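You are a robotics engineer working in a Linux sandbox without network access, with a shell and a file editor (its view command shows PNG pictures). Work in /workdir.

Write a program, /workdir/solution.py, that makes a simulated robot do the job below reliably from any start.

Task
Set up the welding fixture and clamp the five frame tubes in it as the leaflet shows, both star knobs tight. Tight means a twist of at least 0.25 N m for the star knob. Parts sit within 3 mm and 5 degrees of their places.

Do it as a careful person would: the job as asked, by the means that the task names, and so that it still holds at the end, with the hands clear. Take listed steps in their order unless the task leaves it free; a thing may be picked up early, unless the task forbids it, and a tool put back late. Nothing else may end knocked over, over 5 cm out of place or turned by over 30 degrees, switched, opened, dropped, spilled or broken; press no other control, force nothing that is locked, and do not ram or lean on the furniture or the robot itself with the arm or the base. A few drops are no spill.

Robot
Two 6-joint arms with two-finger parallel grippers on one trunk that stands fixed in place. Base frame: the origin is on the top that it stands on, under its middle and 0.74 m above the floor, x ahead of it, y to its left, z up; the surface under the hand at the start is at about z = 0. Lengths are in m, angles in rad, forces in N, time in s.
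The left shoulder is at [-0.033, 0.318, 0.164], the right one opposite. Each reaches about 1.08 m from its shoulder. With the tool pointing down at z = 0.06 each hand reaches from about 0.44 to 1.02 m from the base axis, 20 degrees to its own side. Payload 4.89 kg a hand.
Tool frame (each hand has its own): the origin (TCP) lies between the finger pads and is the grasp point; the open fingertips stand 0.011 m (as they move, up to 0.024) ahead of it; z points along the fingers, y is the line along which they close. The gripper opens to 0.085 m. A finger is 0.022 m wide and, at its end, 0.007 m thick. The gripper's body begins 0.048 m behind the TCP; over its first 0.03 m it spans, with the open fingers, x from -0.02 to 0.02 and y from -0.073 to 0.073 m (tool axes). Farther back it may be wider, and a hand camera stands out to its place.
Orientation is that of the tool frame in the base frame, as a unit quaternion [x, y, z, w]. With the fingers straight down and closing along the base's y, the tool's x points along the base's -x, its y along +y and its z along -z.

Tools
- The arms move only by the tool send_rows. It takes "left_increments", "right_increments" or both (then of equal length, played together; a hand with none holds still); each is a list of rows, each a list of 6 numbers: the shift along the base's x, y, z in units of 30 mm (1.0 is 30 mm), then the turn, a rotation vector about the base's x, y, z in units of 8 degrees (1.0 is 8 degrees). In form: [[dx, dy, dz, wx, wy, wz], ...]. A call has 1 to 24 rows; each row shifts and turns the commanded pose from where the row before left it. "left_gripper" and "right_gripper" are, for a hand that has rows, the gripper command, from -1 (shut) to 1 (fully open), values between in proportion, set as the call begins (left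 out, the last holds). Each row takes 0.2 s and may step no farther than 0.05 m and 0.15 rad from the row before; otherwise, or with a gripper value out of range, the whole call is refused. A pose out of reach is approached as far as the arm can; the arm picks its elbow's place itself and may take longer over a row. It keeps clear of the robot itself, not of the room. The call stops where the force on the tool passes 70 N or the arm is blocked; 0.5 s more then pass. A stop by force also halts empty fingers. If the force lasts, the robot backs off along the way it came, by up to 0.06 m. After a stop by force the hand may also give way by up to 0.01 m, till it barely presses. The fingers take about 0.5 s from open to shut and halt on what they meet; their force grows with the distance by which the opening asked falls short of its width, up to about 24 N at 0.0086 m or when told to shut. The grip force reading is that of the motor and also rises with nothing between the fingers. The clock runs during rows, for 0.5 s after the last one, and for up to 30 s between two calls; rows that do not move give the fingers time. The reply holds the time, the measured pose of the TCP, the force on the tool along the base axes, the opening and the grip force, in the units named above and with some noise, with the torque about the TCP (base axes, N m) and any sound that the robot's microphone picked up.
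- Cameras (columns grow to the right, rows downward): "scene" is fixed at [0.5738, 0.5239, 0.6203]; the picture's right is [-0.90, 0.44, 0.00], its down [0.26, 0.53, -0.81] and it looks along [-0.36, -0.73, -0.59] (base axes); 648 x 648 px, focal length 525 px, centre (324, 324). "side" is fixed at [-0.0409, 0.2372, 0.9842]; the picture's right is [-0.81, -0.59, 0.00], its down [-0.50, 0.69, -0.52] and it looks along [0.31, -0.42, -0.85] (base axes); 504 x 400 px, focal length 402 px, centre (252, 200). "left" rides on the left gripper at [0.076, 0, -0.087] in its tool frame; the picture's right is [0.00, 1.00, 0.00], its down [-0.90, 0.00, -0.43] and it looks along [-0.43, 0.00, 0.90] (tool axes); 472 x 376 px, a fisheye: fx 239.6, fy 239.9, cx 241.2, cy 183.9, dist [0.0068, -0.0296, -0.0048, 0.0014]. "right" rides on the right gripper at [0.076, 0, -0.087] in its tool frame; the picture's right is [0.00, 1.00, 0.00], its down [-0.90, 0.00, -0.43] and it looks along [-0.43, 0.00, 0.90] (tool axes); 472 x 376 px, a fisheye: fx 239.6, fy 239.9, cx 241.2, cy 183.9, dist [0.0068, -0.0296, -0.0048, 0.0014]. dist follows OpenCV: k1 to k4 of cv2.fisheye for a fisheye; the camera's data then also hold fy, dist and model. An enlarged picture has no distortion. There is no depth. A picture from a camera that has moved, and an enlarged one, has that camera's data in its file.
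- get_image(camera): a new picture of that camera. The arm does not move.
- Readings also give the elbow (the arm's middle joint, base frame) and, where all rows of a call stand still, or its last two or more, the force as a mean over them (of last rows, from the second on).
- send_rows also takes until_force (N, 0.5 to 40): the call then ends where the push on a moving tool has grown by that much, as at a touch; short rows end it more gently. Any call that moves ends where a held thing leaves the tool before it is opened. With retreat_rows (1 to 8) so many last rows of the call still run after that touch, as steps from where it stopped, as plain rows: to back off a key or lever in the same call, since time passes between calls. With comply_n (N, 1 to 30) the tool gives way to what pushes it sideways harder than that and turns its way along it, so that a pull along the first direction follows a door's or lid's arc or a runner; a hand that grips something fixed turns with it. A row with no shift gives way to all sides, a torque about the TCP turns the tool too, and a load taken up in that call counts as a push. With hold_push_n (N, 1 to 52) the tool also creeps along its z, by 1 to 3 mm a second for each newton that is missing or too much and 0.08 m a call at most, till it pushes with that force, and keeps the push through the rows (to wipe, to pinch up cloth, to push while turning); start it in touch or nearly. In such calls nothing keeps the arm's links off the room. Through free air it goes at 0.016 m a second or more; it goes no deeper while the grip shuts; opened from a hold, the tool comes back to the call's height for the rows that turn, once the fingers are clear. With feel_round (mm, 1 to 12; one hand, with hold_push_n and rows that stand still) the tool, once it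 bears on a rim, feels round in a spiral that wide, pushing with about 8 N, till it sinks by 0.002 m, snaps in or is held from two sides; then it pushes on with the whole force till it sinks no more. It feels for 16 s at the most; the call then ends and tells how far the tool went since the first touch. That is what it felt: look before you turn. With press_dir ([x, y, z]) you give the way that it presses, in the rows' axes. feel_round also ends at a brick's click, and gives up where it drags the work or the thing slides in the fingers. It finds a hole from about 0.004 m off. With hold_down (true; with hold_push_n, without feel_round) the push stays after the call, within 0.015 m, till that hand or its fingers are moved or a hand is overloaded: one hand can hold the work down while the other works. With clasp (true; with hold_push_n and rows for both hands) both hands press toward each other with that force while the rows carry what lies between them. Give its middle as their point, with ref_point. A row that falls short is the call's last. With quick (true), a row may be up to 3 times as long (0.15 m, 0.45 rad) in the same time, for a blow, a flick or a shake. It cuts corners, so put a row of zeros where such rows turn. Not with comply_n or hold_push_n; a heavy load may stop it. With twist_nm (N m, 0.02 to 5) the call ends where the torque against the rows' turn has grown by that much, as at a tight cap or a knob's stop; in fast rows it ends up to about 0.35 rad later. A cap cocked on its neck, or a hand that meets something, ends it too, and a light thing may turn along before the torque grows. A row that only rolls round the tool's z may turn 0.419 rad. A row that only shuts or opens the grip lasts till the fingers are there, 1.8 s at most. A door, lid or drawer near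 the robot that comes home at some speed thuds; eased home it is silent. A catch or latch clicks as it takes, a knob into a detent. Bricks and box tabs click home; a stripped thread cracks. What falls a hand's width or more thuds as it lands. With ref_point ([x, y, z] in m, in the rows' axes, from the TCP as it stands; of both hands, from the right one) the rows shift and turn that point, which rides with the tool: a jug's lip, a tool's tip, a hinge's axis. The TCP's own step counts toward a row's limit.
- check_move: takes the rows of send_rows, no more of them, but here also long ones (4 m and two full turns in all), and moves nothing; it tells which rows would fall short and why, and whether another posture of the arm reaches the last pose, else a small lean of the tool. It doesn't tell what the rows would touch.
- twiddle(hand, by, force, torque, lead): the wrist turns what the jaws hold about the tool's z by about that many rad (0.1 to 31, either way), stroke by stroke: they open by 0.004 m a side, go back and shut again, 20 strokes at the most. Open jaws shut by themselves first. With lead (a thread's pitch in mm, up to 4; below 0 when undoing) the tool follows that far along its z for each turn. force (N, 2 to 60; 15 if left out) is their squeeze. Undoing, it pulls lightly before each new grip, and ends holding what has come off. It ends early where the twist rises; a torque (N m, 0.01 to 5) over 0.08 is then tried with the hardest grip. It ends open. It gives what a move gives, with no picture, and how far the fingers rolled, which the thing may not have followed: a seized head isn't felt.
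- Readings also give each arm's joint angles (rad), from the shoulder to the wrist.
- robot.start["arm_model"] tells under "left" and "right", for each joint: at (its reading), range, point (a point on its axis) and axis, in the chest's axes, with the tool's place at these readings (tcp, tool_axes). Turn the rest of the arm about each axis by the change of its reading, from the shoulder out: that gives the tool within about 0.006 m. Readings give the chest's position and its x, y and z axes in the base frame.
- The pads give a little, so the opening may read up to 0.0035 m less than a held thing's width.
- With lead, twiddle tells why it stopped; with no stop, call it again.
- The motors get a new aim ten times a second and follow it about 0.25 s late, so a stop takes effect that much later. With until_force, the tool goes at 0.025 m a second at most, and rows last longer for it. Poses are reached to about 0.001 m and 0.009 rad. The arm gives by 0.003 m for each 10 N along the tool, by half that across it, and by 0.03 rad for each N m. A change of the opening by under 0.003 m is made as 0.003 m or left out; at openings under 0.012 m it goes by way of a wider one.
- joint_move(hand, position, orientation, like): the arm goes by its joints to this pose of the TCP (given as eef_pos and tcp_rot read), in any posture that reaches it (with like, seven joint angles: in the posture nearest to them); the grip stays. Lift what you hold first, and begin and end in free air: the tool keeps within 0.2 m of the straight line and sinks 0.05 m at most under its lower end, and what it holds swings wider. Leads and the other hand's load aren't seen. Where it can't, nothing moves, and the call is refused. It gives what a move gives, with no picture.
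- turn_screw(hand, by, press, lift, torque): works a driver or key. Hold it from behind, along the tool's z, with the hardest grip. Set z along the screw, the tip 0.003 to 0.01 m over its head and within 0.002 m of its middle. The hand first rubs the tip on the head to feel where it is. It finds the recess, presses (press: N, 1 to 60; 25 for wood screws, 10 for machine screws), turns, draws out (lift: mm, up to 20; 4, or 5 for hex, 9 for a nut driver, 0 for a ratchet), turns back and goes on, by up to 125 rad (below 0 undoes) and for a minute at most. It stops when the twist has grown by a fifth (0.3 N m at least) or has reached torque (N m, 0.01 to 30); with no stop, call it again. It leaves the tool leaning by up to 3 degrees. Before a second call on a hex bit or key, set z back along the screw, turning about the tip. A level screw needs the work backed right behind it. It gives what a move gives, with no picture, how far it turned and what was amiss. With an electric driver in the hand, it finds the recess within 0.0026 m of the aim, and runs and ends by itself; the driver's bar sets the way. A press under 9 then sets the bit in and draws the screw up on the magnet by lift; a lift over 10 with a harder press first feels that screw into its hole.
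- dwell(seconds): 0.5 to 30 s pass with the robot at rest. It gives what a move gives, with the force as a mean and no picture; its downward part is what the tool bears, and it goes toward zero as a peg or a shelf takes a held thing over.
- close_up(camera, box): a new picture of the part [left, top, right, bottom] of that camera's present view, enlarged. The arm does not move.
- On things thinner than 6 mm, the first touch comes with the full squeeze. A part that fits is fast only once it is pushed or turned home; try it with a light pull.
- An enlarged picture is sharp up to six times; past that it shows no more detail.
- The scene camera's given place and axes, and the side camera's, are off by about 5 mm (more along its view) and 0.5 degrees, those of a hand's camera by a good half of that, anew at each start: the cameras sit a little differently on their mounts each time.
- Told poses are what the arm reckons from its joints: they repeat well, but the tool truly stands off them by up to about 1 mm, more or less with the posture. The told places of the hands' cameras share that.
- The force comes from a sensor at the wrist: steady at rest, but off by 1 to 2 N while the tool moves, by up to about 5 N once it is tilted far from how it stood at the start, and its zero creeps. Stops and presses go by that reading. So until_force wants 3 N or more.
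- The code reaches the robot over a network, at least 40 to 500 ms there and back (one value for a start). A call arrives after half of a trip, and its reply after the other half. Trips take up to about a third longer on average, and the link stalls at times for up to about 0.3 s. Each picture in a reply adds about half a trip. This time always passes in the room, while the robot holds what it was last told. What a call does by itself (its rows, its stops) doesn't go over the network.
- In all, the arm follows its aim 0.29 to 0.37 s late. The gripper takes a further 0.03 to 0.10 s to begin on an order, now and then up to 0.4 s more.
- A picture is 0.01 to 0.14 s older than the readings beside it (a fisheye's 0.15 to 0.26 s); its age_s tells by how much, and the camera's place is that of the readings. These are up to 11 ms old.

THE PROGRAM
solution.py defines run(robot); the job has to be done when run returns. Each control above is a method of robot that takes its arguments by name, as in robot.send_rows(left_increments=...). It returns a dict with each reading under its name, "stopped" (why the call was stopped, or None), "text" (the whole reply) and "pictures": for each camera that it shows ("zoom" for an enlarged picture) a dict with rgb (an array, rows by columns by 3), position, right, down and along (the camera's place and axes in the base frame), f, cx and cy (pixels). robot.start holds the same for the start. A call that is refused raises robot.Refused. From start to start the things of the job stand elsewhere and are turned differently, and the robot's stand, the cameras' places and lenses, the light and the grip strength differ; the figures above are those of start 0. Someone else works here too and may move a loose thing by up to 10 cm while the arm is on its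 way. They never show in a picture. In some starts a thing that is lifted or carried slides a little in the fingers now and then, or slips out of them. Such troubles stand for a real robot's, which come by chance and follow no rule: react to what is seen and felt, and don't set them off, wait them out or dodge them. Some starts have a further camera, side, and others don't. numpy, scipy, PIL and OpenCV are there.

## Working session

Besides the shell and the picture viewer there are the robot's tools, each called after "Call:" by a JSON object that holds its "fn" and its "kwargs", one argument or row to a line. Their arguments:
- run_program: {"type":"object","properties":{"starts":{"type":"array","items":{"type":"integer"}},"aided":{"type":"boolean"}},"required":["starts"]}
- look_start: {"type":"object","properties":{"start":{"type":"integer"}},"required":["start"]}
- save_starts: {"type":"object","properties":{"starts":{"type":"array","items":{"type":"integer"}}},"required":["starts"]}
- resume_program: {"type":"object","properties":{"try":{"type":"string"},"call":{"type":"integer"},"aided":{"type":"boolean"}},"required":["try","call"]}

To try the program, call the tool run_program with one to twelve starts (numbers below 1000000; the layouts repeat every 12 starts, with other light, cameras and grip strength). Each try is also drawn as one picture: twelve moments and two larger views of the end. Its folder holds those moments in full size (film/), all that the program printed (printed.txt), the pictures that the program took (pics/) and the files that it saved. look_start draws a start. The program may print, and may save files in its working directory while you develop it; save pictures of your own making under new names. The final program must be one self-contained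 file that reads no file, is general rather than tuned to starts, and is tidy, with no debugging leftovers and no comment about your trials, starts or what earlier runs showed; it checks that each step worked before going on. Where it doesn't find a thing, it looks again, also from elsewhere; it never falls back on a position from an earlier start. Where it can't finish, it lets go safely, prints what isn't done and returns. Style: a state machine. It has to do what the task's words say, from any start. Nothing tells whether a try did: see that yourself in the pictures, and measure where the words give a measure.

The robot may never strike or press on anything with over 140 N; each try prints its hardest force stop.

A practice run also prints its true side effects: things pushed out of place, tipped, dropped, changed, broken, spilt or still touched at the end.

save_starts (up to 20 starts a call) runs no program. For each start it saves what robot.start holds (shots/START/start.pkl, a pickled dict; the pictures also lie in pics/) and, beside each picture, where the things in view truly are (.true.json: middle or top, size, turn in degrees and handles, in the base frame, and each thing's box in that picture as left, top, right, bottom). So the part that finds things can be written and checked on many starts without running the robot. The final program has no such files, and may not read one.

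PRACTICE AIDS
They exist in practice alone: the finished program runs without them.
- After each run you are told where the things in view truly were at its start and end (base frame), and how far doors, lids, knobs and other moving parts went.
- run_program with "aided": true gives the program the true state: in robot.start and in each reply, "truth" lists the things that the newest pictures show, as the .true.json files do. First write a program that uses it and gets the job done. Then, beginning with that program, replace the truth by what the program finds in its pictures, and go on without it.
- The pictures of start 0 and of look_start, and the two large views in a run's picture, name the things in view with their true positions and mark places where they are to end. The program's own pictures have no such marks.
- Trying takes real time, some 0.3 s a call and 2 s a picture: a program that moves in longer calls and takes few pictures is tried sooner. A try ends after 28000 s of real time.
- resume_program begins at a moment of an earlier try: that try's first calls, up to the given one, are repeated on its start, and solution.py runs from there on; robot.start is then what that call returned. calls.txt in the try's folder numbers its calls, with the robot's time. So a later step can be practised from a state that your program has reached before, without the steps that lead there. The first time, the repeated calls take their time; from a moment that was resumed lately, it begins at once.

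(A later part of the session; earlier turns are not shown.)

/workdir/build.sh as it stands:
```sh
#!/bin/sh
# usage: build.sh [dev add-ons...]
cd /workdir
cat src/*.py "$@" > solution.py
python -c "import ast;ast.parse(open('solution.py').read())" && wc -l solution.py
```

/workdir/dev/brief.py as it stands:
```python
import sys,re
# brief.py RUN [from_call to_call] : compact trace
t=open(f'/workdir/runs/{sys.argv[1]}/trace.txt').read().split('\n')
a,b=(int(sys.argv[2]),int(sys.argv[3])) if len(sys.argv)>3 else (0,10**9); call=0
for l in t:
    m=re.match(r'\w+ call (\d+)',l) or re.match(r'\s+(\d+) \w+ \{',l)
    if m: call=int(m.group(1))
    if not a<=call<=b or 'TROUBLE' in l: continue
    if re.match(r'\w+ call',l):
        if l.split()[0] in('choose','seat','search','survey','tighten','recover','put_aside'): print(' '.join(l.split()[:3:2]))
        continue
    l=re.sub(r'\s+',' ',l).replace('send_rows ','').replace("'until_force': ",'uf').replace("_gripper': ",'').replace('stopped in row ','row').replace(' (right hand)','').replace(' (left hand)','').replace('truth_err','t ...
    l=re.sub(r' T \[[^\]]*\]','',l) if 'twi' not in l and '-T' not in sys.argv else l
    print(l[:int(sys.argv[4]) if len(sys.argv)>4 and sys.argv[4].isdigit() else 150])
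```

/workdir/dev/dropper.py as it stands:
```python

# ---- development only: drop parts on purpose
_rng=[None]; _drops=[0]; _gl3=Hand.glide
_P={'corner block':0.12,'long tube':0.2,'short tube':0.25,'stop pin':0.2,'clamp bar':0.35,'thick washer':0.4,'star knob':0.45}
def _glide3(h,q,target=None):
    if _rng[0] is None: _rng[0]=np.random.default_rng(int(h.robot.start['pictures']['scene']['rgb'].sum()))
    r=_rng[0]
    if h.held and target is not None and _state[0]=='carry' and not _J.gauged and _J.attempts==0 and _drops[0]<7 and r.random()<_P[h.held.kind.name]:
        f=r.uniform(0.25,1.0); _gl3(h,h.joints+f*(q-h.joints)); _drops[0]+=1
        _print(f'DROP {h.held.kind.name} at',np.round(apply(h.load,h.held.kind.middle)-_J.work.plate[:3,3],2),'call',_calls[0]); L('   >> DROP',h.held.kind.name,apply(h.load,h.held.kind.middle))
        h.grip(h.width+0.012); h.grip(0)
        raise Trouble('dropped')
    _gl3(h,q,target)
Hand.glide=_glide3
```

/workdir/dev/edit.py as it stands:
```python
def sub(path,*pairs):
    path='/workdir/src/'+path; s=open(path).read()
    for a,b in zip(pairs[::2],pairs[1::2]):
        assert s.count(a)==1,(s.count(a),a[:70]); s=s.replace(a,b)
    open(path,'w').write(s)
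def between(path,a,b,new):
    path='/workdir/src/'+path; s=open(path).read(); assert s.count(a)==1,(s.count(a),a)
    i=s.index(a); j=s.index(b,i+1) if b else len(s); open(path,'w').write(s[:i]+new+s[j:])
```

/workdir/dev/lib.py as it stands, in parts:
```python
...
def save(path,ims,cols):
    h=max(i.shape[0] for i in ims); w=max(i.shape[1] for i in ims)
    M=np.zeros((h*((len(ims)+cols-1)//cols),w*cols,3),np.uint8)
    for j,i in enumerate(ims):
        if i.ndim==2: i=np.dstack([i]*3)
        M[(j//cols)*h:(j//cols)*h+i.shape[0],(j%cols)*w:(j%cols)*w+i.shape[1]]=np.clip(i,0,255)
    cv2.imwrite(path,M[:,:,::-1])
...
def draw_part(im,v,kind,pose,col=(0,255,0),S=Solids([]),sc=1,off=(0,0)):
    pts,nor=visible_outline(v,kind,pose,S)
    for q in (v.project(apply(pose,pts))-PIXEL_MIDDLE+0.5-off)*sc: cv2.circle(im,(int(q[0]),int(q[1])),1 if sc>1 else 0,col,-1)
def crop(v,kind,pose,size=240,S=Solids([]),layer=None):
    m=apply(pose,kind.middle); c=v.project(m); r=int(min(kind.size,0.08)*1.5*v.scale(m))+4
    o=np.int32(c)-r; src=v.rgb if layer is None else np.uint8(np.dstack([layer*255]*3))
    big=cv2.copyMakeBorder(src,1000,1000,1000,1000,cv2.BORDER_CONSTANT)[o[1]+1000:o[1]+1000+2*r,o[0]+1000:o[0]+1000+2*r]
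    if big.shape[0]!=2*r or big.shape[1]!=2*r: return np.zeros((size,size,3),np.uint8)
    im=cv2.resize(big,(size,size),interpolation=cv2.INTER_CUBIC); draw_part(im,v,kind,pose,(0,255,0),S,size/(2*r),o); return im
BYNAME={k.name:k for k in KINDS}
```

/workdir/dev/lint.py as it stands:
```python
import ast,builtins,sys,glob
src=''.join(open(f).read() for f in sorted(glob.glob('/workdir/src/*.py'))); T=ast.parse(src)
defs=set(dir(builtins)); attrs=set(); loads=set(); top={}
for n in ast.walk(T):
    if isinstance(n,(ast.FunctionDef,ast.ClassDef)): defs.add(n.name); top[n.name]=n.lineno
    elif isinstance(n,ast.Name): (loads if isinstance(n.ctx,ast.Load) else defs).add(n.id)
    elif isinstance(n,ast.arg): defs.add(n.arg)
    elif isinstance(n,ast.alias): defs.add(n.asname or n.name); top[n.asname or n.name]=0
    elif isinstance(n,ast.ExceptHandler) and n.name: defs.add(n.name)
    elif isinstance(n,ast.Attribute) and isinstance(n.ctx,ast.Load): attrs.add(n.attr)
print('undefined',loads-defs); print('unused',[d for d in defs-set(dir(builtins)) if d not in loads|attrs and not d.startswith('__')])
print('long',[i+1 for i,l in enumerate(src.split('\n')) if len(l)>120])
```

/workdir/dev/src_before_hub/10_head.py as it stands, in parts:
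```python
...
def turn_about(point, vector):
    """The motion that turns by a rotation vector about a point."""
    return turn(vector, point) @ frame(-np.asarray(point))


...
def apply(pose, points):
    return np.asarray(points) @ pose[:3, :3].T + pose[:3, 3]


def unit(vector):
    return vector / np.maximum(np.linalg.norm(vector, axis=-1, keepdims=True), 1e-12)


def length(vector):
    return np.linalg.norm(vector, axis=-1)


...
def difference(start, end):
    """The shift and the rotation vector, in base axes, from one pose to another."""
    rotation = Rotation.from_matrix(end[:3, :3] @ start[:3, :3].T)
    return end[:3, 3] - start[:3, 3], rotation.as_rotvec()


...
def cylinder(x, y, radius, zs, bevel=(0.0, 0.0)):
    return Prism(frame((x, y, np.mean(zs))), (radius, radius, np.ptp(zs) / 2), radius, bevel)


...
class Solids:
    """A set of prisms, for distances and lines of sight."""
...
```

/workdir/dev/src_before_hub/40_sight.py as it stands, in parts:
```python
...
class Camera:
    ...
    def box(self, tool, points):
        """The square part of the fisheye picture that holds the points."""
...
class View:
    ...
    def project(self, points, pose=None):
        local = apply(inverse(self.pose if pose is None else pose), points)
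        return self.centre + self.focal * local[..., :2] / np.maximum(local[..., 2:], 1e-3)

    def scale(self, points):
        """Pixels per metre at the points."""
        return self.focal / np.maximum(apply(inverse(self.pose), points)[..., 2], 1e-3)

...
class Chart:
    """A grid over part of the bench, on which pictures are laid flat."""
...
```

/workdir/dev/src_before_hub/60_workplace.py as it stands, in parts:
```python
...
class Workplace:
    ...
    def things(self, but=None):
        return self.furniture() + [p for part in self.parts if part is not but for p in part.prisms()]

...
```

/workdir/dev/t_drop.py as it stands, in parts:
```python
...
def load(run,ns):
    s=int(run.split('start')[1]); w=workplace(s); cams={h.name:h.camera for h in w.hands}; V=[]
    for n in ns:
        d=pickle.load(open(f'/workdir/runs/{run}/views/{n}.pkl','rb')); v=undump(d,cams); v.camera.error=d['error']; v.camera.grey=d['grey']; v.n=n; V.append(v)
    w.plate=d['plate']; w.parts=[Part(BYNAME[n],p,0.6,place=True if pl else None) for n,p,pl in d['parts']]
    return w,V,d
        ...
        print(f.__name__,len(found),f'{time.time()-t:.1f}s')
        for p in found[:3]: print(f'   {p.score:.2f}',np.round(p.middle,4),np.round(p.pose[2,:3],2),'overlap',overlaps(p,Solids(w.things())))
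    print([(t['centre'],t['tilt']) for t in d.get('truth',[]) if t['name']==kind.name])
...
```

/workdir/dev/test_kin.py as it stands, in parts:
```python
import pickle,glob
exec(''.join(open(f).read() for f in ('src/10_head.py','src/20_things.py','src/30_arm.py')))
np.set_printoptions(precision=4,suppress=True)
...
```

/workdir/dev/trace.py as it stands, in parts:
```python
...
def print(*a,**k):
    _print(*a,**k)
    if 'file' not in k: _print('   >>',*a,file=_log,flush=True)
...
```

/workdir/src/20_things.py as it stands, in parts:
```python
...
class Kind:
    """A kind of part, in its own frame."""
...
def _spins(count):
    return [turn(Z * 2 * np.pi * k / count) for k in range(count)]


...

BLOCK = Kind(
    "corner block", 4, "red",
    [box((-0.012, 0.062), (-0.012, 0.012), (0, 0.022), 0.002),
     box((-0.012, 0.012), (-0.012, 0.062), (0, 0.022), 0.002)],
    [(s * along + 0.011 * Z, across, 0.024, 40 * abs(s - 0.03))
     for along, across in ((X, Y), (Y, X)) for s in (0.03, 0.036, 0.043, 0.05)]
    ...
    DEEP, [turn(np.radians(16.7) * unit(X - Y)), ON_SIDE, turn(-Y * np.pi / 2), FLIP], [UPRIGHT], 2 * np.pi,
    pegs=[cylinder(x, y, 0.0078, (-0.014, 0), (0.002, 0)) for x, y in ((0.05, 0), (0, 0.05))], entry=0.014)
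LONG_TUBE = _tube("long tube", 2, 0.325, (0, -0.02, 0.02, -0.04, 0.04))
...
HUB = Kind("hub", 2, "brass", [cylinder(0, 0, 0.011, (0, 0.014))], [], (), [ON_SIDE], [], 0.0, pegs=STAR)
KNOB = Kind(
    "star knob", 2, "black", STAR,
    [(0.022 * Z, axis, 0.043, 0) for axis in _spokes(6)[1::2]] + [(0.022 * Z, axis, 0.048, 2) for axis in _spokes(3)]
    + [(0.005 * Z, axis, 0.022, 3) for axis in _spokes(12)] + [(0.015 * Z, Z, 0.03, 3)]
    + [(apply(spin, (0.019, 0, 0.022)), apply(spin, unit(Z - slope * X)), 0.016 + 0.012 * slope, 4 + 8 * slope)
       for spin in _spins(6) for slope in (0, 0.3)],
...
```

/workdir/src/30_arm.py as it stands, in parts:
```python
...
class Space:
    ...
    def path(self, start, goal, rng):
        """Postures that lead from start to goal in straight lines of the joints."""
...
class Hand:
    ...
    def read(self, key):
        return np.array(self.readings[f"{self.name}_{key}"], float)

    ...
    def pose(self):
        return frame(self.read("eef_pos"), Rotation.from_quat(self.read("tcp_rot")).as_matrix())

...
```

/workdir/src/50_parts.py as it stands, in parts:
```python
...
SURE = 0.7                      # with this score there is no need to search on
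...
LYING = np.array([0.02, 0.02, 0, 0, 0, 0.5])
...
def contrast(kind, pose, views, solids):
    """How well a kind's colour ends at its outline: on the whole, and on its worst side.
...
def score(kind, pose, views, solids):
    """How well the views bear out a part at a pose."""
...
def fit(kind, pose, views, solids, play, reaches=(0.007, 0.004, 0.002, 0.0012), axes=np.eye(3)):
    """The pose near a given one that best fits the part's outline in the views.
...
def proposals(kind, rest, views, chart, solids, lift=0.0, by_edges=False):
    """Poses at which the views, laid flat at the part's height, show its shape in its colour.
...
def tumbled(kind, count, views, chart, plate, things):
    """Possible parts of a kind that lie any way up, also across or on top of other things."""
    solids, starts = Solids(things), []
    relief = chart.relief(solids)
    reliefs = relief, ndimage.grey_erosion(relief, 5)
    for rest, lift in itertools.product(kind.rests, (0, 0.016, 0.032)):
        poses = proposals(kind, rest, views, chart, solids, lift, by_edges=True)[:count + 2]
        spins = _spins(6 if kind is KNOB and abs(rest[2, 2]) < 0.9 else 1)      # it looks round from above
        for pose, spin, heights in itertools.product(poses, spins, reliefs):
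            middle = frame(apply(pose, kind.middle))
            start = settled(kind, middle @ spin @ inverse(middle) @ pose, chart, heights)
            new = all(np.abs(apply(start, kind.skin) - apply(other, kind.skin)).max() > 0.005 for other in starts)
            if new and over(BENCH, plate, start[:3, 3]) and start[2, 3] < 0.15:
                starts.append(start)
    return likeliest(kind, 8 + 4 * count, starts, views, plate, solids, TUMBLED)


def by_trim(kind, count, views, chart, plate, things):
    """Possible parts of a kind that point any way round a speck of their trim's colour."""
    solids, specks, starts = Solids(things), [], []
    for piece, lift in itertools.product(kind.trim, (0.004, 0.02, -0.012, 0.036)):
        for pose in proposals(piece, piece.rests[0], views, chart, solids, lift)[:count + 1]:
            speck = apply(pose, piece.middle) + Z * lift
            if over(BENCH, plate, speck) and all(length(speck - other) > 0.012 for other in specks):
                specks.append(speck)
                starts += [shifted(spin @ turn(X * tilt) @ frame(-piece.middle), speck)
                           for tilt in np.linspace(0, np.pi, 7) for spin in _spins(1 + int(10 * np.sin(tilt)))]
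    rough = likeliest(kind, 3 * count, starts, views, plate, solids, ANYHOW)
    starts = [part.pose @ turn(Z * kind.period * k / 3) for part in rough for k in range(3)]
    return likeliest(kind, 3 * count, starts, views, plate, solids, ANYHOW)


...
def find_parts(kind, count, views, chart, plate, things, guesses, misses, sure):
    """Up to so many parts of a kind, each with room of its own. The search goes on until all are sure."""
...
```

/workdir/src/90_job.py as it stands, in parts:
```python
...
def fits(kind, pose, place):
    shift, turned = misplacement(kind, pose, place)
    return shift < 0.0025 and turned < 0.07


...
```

View /workdir/v/fits.png

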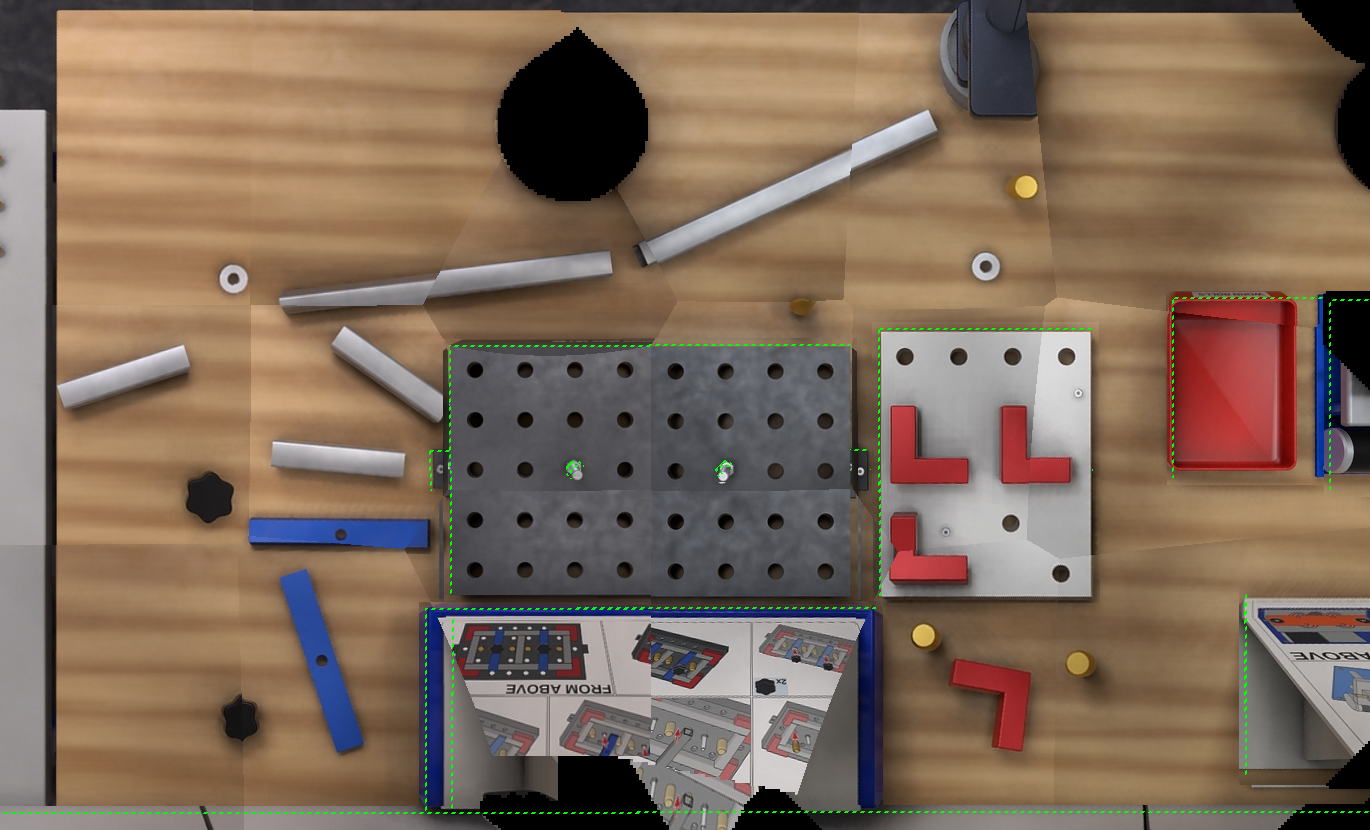

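```bash
cd /workdir && cat > dev/t_trim.py <<'EOF'
exec(open('/workdir/dev/t_drop.py').read().split("if __name__")[0])
import os
for run in sys.argv[1:]:
    N=len(os.listdir(f'/workdir/runs/{run}/views'))
    for n in range(N-25,N):
        d=pickle.load(open(f'/workdir/runs/{run}/views/{n}.pkl','rb'))
        if d['state']=='approach' and d['target'][0]=='star knob':
            w,V,d=load(run,[n-1,n]); pose=d['target'][2]
            w.parts=[p for p in w.parts if length(p.pose[:3,3]-pose[:3,3])>.003]; S=Solids(w.things())
            KNOB.trim=(HUB,); a=fit(KNOB,pose,V,S,LYING,(0.004,0.002,0.001)); KNOB.trim=(); b=fit(KNOB,pose,V,S,LYING,(0.004,0.002,0.001))
            print(run[-2:],np.round(1000*difference(a,b)[0][:2],2),np.round(np.degrees(difference(a,b)[1][2]),1),end=' | ')
EOF
export OMP_NUM_THREADS=1; ls runs/020_start48/views | wc -l; python dev/t_trim.py $(cd runs; ls -d 020_start*) ; echo; python dev/brief.py 027_start69 0 100000 200 | grep -n -i "v8[0-9]" | head -20
```

```text
129
48 [0. 0.] 0.0 | 48 [0. 0.] 0.0 | 54 [0. 0.] 0.0 | 54 [0. 0.] 0.0 | 55 [0. 0.] 0.0 | 55 [0. 0.] 0.0 | 58 [0. 0.] 0.0 | 58 [0. 0.] 0.0 | 58 [-0.24 -0.08] 0.2 | 58 [ 0.04 -0.12] 0.3 | 58 [0. 0.] 0.0 | 58 [-0.05  0.02] -0.0 | 
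152: inspect v80 corner block score 0.50/0.81 at [0.506 -0.849 .037] te [0.4 -0.2 0.] tilt 90
156: stock v81-84 14s gone []
161: approach v85 corner block score 0.39/0.73 at [0.506 -0.85 .037] te [10.4 -10.5 -0.4] tilt 90
166: held v86 te [-0.5 0.3 -14.2] tilt 180
175: verify v87 corner block score 0.42/.00 at [0.332 -0.69 .05] te [0.1 0.4 -14.5] tilt 180
178: inspect v88 long tube score 0.84/0.78 at [0.107 -0.712 .013] te [0.3 -1.2 -0.5] tilt 0
181: approach v89 long tube score 0.86/0.78 at [0.108 -0.712 .013] te [1.2 -0.8 -0.5] tilt 0
```

```bash
cd /workdir && export OMP_NUM_THREADS=1; sed -n 145,176p runs/027_start69/trace.txt | cut -c1-220; python dev/t_drop.py 027_start69 block 81 84
```

```text
      287 send_rows {'until_force': 15} [ 0.1464 -1.0346  0.1289] F [-0.4 -0.4 -1.2] T [ 0.05 -0.05 -0.01] w 0.0464 
choose call 287 clock 584.9
   plan right corner block [ 0.146 -1.061  0.037] -> step 2, corner block 3 of 4 cost 7.1 tilt 60/30
inspect call 287 clock 584.9
      288 send_rows {'right_gripper': 1.0} [ 0.1464 -1.0346  0.1289] F [-0.9 -0.6 -0.7] T [ 0.09 -0.12 -0.02] w 0.0853 
   inspect v68 corner block score 0.49/0.80 at [ 0.146 -1.06   0.037] truth_err [0.4 0.1 0. ] tilt 90
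   >> inspect: the corner block does not show as it did
   TROUBLE
recover call 291 clock 589.6
search call 293 clock 591.9
   stock v69-72 12s gone []
   found corner block 0.63 [ 0.147 -1.06   0.037] up [ 1.    0.   -0.01] truth_err [-13.4  -0.1  -0. ] tilt 90 
choose call 305 clock 609.5
   plan right corner block [ 0.147 -1.06   0.037] -> step 2, corner block 3 of 4 cost 6.1 tilt 61/30
approach call 305 clock 609.5
      306 send_rows {'right_gripper': 0.08} [ 0.0869 -1.0756  0.2393] F [ 0.  -0.6 -0.3] T [0.08 0.   0.06] w 0.0464 
   approach v73 corner block score 0.43/0.63 at [ 0.146 -1.06   0.037] truth_err [-13.5   0.1  -0.4] tilt 90
grasp call 311 clock 632.3
      313 send_rows {'until_force': 6} [ 0.1636 -1.0344  0.0793] F [-1.5 -0.3 -1.5] T [ 0.07  0.11 -0.02] w 0.0464 
      314 send_rows {'until_force': 5} [ 0.1638 -1.0347  0.0513] F [-1.2  0.  -1.7] T [0.05 0.16 0.01] w 0.0464 
      315 send_rows {'right_gripper': -1.0} [ 0.1639 -1.0348  0.0515] F [-1.5 -0.8 -0.8] T [ 0.05  0.15 -0.03] w 0.024 
lift call 315 clock 640.0
      316 send_rows {'until_force': 25} [ 0.1632 -1.0345  0.116 ] F [-1.1 -0.3 -4.2] T [ 0.09  0.18 -0.03] w 0.024 
carry call 316 clock 643.2
   >> DROP corner block [ 0.3321 -0.6941  0.1609]
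      320 send_rows {'right_gripper': -0.15} [ 0.3474 -0.7191  0.1783] F [-0.8 -0.5 -0.5] T [ 0.09 -0.03 -0.04] w 0.0364 heard: thud
      321 send_rows {'right_gripper': -1.0} [ 0.3474 -0.7191  0.1783] F [-0.6 -0.4 -0.8] T [ 0.07  0.02 -0.03] w 0.0 
   >> carry: dropped
   TROUBLE
recover call 321 clock 654.9
      323 send_rows {'right_gripper': -0.72} [ 0.3474 -0.7191  0.1782] F [-0.6 -0.5 -0.6] T [ 0.08  0.01 -0.04] w 0.012 
search call 324 clock 658.5
lying 3 1.1s
   0.23 [ 0.5215 -0.8632  0.0256] [0.2  0.2  0.96] overlap False
   0.12 [ 0.4865 -0.8356  0.0256] [0.2  0.2  0.96] overlap False
   0.03 [ 0.4866 -0.8955  0.0256] [0.2  0.2  0.96] overlap False
tumbled 12 10.2s
   0.72 [ 0.5064 -0.8495  0.0367] [ 1.  0. -0.] overlap False
   0.72 [ 0.5064 -0.8495  0.0367] [-0.    1.    0.01] overlap False
   0.34 [ 0.5043 -0.8525  0.0383] [ 0.99 -0.13 -0.05] overlap False
[([0.501, -0.844, 0.037], 90), ([0.48, -0.39, 0.044], 0), ([0.48, -0.69, 0.044], 0), ([0.33, -0.39, 0.044], 0)]
```

View /workdir/v/fits.png

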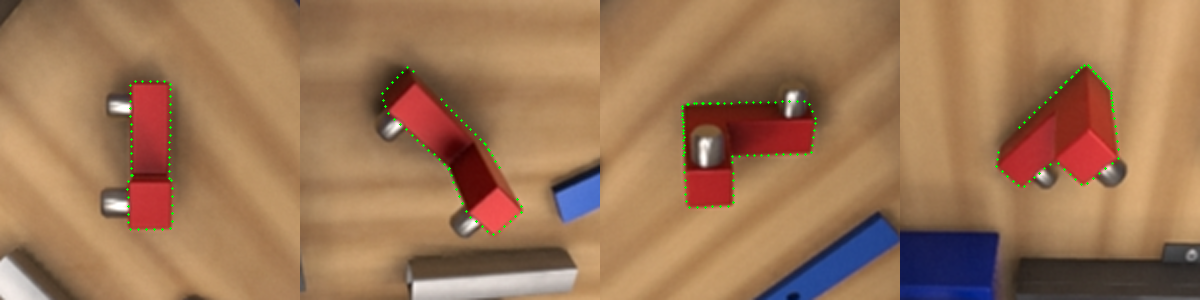

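```bash
cd /workdir && export OMP_NUM_THREADS=1; python - <<'EOF'
import sys; sys.path.insert(0,'/workdir/dev')
from edit import *
sub('20_things.py',
'''BLOCK = Kind(
    "corner block", 4, "red",
    [box((-0.012, 0.062), (-0.012, 0.012), (0, 0.022), 0.002),
     box((-0.012, 0.012), (-0.012, 0.062), (0, 0.022), 0.002)],
''','''ANGLE = [box((-0.012, 0.062), (-0.012, 0.012), (0, 0.022), 0.002),
         box((-0.012, 0.012), (-0.012, 0.062), (0, 0.022), 0.002)]
PEGS = Kind("pegs", 4, "steel", [cylinder(x, y, 0.0078, (-0.014, 0), (0.002, 0)) for x, y in ((0.05, 0), (0, 0.05))],
            [], (), [], [], 0.0, pegs=ANGLE)
BLOCK = Kind(
    "corner block", 4, "red", ANGLE,
''',
'''    pegs=[cylinder(x, y, 0.0078, (-0.014, 0), (0.002, 0)) for x, y in ((0.05, 0), (0, 0.05))], entry=0.014)''',
'''    pegs=PEGS.body, entry=0.014, trim=(PEGS,))''')
sub('50_parts.py',
'''    for piece, lift in itertools.product(kind.trim, (0.004, 0.02, -0.012, 0.036)):
        for pose in proposals(piece, piece.rests[0], views, chart, solids, lift)[:count + 1]:
''','''    pieces = [(piece, rest) for piece in kind.trim for rest in piece.rests]
    for (piece, rest), lift in itertools.product(pieces, (0.004, 0.02, -0.012, 0.036)):
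        for pose in proposals(piece, rest, views, chart, solids, lift)[:count + 1]:
''')
EOF
sed -i "s/'overlap',overlaps(p,Solids(w.things()))/'credit',round(credit(p,V,w.plate,Solids(w.things())),2)/" dev/t_drop.py
python dev/t_drop.py 027_start69 block 81 84;python dev/t_drop.py 027_start69 block 69 72; grep -l "corner block .* tilt \(90\|180\)" runs/*/trace.txt;  grep -B1 -H "found corner block" runs/02[5-7]*/trace.txt runs/01[5-9]*/trace.txt | grep -B1 "tilt \(90\|180\)" | cut -c1-200
```

```text
lying 3 1.4s
   0.23 [ 0.5215 -0.8632  0.0256] [0.2  0.2  0.96] credit 0.23
   0.12 [ 0.4865 -0.8356  0.0256] [0.2  0.2  0.96] credit 0.12
   0.03 [ 0.4866 -0.8955  0.0256] [0.2  0.2  0.96] credit 0.03
tumbled 12 12.3s
   0.73 [ 0.5064 -0.8494  0.0368] [ 1.   -0.   -0.01] credit 0.73
   0.71 [ 0.5064 -0.8495  0.0366] [0.   1.   0.01] credit 0.8
   0.35 [ 0.4809 -0.6911  0.0534] [ 0.02  0.12 -0.99] credit 0.35
[([0.501, -0.844, 0.037], 90), ([0.48, -0.39, 0.044], 0), ([0.48, -0.69, 0.044], 0), ([0.33, -0.39, 0.044], 0)]
lying 3 1.2s
   0.14 [ 0.1202 -1.06    0.0256] [0.2  0.2  0.96] credit 0.14
   0.10 [ 0.1665 -1.0623  0.0256] [0.2  0.2  0.96] credit 0.1
   0.02 [ 0.166  -1.0145  0.0256] [0.2  0.2  0.96] credit 0.02
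tumbled 12 10.6s
   0.63 [ 0.1466 -1.0601  0.0369] [ 1.    0.   -0.01] credit 0.63
   0.29 [ 0.1474 -1.0604  0.0376] [1.   0.01 0.05] credit 0.3
   0.29 [ 0.1718 -1.0601  0.0108] [-0.04 -0.03 -1.  ] credit 0.29
[([0.153, -1.06, 0.037], 90), ([0.48, -0.39, 0.044], 0), ([0.48, -0.69, 0.044], 0), ([0.33, -0.39, 0.044], 0)]
runs/014_start17/trace.txt
runs/019_start41/trace.txt
runs/020_start55/trace.txt
runs/020_start58/trace.txt
runs/027_start69/trace.txt
runs/027_start69/trace.txt-   stock v69-72 12s gone []
runs/027_start69/trace.txt:   found corner block 0.63 [ 0.147 -1.06   0.037] up [ 1.    0.   -0.01] truth_err [-13.4  -0.1  -0. ] tilt 90 
--
runs/027_start69/trace.txt-   stock v74-77 13s gone []
runs/027_start69/trace.txt:   found corner block 0.81 [ 0.342 -0.706  0.051] up [ 0.02  0.02 -1.  ] truth_err [ 0.6 -0.3  0.3] tilt 180 
--
runs/027_start69/trace.txt-   stock v81-84 14s gone []
runs/027_start69/trace.txt:   found corner block 0.73 [ 0.506 -0.85   0.037] up [ 1. -0. -0.] truth_err [ 10.3 -10.5  -0.3] tilt 90 
--
runs/019_start41/trace.txt-   stock v44-47 14s gone []
runs/019_start41/trace.txt:   found corner block 0.49 [0.612 0.141 0.035] up [ 1.   -0.01 -0.01] truth_err [-0.4 -0.2 -1.8] tilt 90 
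```

```bash
cd /workdir && export OMP_NUM_THREADS=1; cat > dev/t_mirror.py <<'EOF'
exec(open('/workdir/dev/t_drop.py').read().split("if __name__")[0])
ims=[]
for a in sys.argv[1:]:
    run,n0,n1=a.split(':'); w,V,d=load(run,range(int(n0),int(n1)+1)); S=Solids(w.things()); kind=BLOCK
    spot=d['lost'][1][:2]; chart=Chart(spot-.25,spot+.25,w.plate)
    p=find_parts(kind,1,V,chart,w.plate,w.things(),[],[],SURE)[0]
    M=turn_about(0.011*Z,np.pi*unit(X+Y))
    for q in (p.pose,p.pose@M):
        print(a,np.round(q[2,:3],2),'score',round(score(kind,q,V,S),2),'red',round(contrast(kind,q,V,S),2),'pegs',round(contrast(PEGS,q,V,S),2),[round(score(kind,q,[v],S),2) for v in V],[round(contrast(PEGS,q,[v],S),2) for v in V])
        for v in V: 
            im=crop(v,kind,q,220,S); m=apply(q,kind.middle); c=v.project(m); r=int(min(kind.size,0.08)*1.5*v.scale(m))+4; draw_part(im,v,PEGS,q,(255,255,0),S,220/(2*r),np.int32(c)-r); ims.append(im)
save('/workdir/v/fits.png',ims,4)
EOF
python dev/t_mirror.py 027_start69:69:72 027_start69:81:84
```

```text
027_start69:69:72 [ 1.    0.   -0.01] score 0.68 red 0.68 pegs -0.0 [np.float64(1.0), np.float64(0.91), np.float64(0.56), np.float64(0.9)] [-0.0, -0.0, -0.01, -0.0]
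027_start69:69:72 [0.   1.   0.01] score 0.7 red 0.7 pegs 0.28 [np.float64(1.0), np.float64(0.94), np.float64(0.59), np.float64(0.9)] [0.34, 0.35, 0.27, 0.23]
027_start69:81:84 [0.   1.   0.01] score 0.77 red 0.77 pegs 0.18 [np.float64(0.99), np.float64(0.66), np.float64(0.88), np.float64(0.71)] [0.2, 0.2, 0.14, 0.12]
027_start69:81:84 [ 1.    0.   -0.01] score 0.77 red 0.77 pegs -0.0 [np.float64(0.99), np.float64(0.66), np.float64(0.8), np.float64(0.72)] [-0.0, -0.0, 0.0, -0.0]
```

View /workdir/v/fits.png

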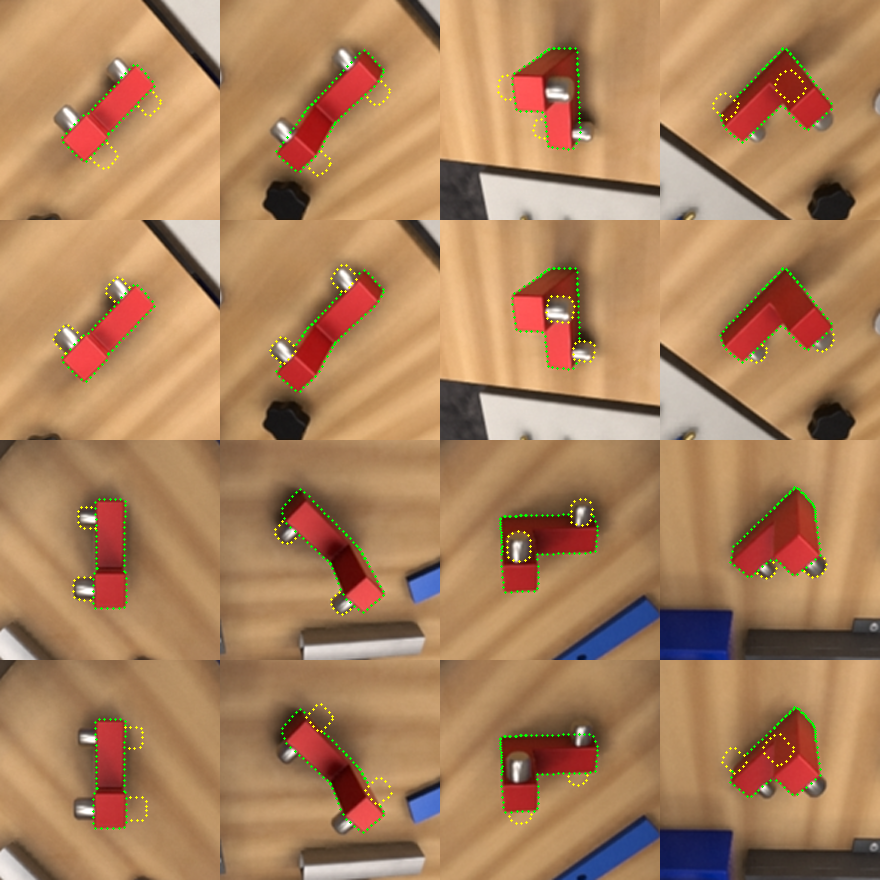

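```bash
cd /workdir && export OMP_NUM_THREADS=1; python - <<'EOF'
import sys; sys.path.insert(0,'/workdir/dev')
from edit import *
sub('50_parts.py',
'''        spins = _spins(6 if kind is KNOB and abs(rest[2, 2]) < 0.9 else 1)      # it looks round from above
''','''        spins = _spins({KNOB: 6, BLOCK: 2}.get(kind, 1) if abs(rest[2, 2]) < 0.9 else 1)    # alike from above
''')
EOF
python dev/t_mirror.py 027_start69:69:72 027_start69:81:84 019_start41:44:47 027_start69:74:77 | cut -c1-90; python - <<'EOF'
exec(open('/workdir/dev/t_drop.py').read().split("if __name__")[0])
F=pickle.load(open('/workdir/runs/027_start69/fits.pkl','rb'))
for n,name,pose in F:
    if n in (85,87,54,57,60):
        w,V,d=load('027_start69',[n]); w.parts=[p for p in w.parts if length(p.middle-apply(pose,BLOCK.middle))>.01]; print(n,d['state'],name,round(score(BYNAME[name],pose,V,Solids(w.things())),2))
EOF
python dev/lint.py
```

```text
027_start69:69:72 [-0.    1.    0.01] score 0.7 red 0.7 pegs 0.28 [np.float64(1.0), np.flo
027_start69:69:72 [ 1.   -0.   -0.01] score 0.69 red 0.69 pegs -0.0 [np.float64(1.0), np.f
027_start69:81:84 [0.   1.   0.01] score 0.77 red 0.77 pegs 0.18 [np.float64(0.99), np.flo
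027_start69:81:84 [ 1.    0.   -0.01] score 0.77 red 0.77 pegs -0.0 [np.float64(0.99), np.
019_start41:44:47 [ 1.   -0.01 -0.  ] score 0.54 red 0.54 pegs 0.14 [np.float64(0.95), np.
019_start41:44:47 [-0.01  1.    0.  ] score 0.54 red 0.54 pegs -0.0 [np.float64(0.97), np.
027_start69:74:77 [ 0. -0. -1.] score 0.84 red 0.84 pegs 0.62 [np.float64(0.88), np.float6
027_start69:74:77 [-0.  0.  1.] score 0.29 red 0.75 pegs 0.0 [np.float64(0.27), np.float64
54 survey corner block 0.72
57 survey corner block 0.9
60 survey corner block 0.0
85 approach corner block 0.24
87 verify corner block 0.25
undefined set()
unused ['_']
long []
```

```bash
cd /workdir && export OMP_NUM_THREADS=1; (python dev/t_seq.py 019_start36 019_start37 019_start38 019_start39 019_start40 019_start41 > /tmp/a.txt 2>&1 &); python dev/t_seq.py 019_start42 019_start43 019_start44 019_start45 019_start46 019_start47; sleep 20; cat /tmp/a.txt
```

```text
42 [ 0.06 -0.42  0.16] 16s long R c6 t15/15 LOW[ 0.01 -0.06] | shortR* c12 t45/45 LOW[ 0.04 -0.04]
43 [ 0.06 -0.42  0.16] 13s long R c7 t30/30 | stop R c7 t45/45
44 [ 0.06 -0.42  0.16] 15s stop R* c9 t0/0 | stop R c8 t45/45 | shortR* c12 t45/45 LOW[ 0.01 -0.06] | thickL c8 t45/45
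45 [ 0.06 -0.42  0.16] 17s corneR c8 t35/45 | long R* c10 t30/30 | stop R c6 t30/30
46 [ 0.06 -0.42  0.16] 8s 
47 [ 0.06 -0.42  0.16] 14s 
36 [ 0.06 -0.42  0.16] 13s long R c8 t15/15 LOW[ 0.04 -0.1 ]
37 [ 0.06 -0.42  0.16] 13s stop R* c9 t30/60 | stop R* c10 t0/0 | stop R c7 t45/45 | shortR c7 t15/15
38 [ 0.06 -0.42  0.16] 12s stop R* c11 t15/15 | stop L c9 t60/30
39 [ 0.06 -0.42  0.16] 17s shortR* c11 t45/45
40 [ 0.06 -0.42  0.16] 10s long R* c11 t30/30 | shortR* c11 t45/45 LOW[ 0.01 -0.06]
```

```bash
cd /workdir && cat /tmp/a.txt | tail -1; cat > dev/opt3.py <<'EOF'
cv2.setNumThreads(1)
_P.update({'corner block':0.15,'long tube':0.1,'short tube':0.12,'stop pin':0.25,'clamp bar':0.2,'thick washer':0.45,'star knob':0.6})
EOF
./build.sh dev/trace.py dev/dropper.py dev/opt3.py; df -h /workdir | tail -1; du -sh runs
```

```text
40 [ 0.06 -0.42  0.16] 10s long R* c11 t30/30 | shortR* c11 t45/45 LOW[ 0.01 -0.06]
2670 solution.py
/dev/vda        252G   12G   70G  15% /
11G	runs
```

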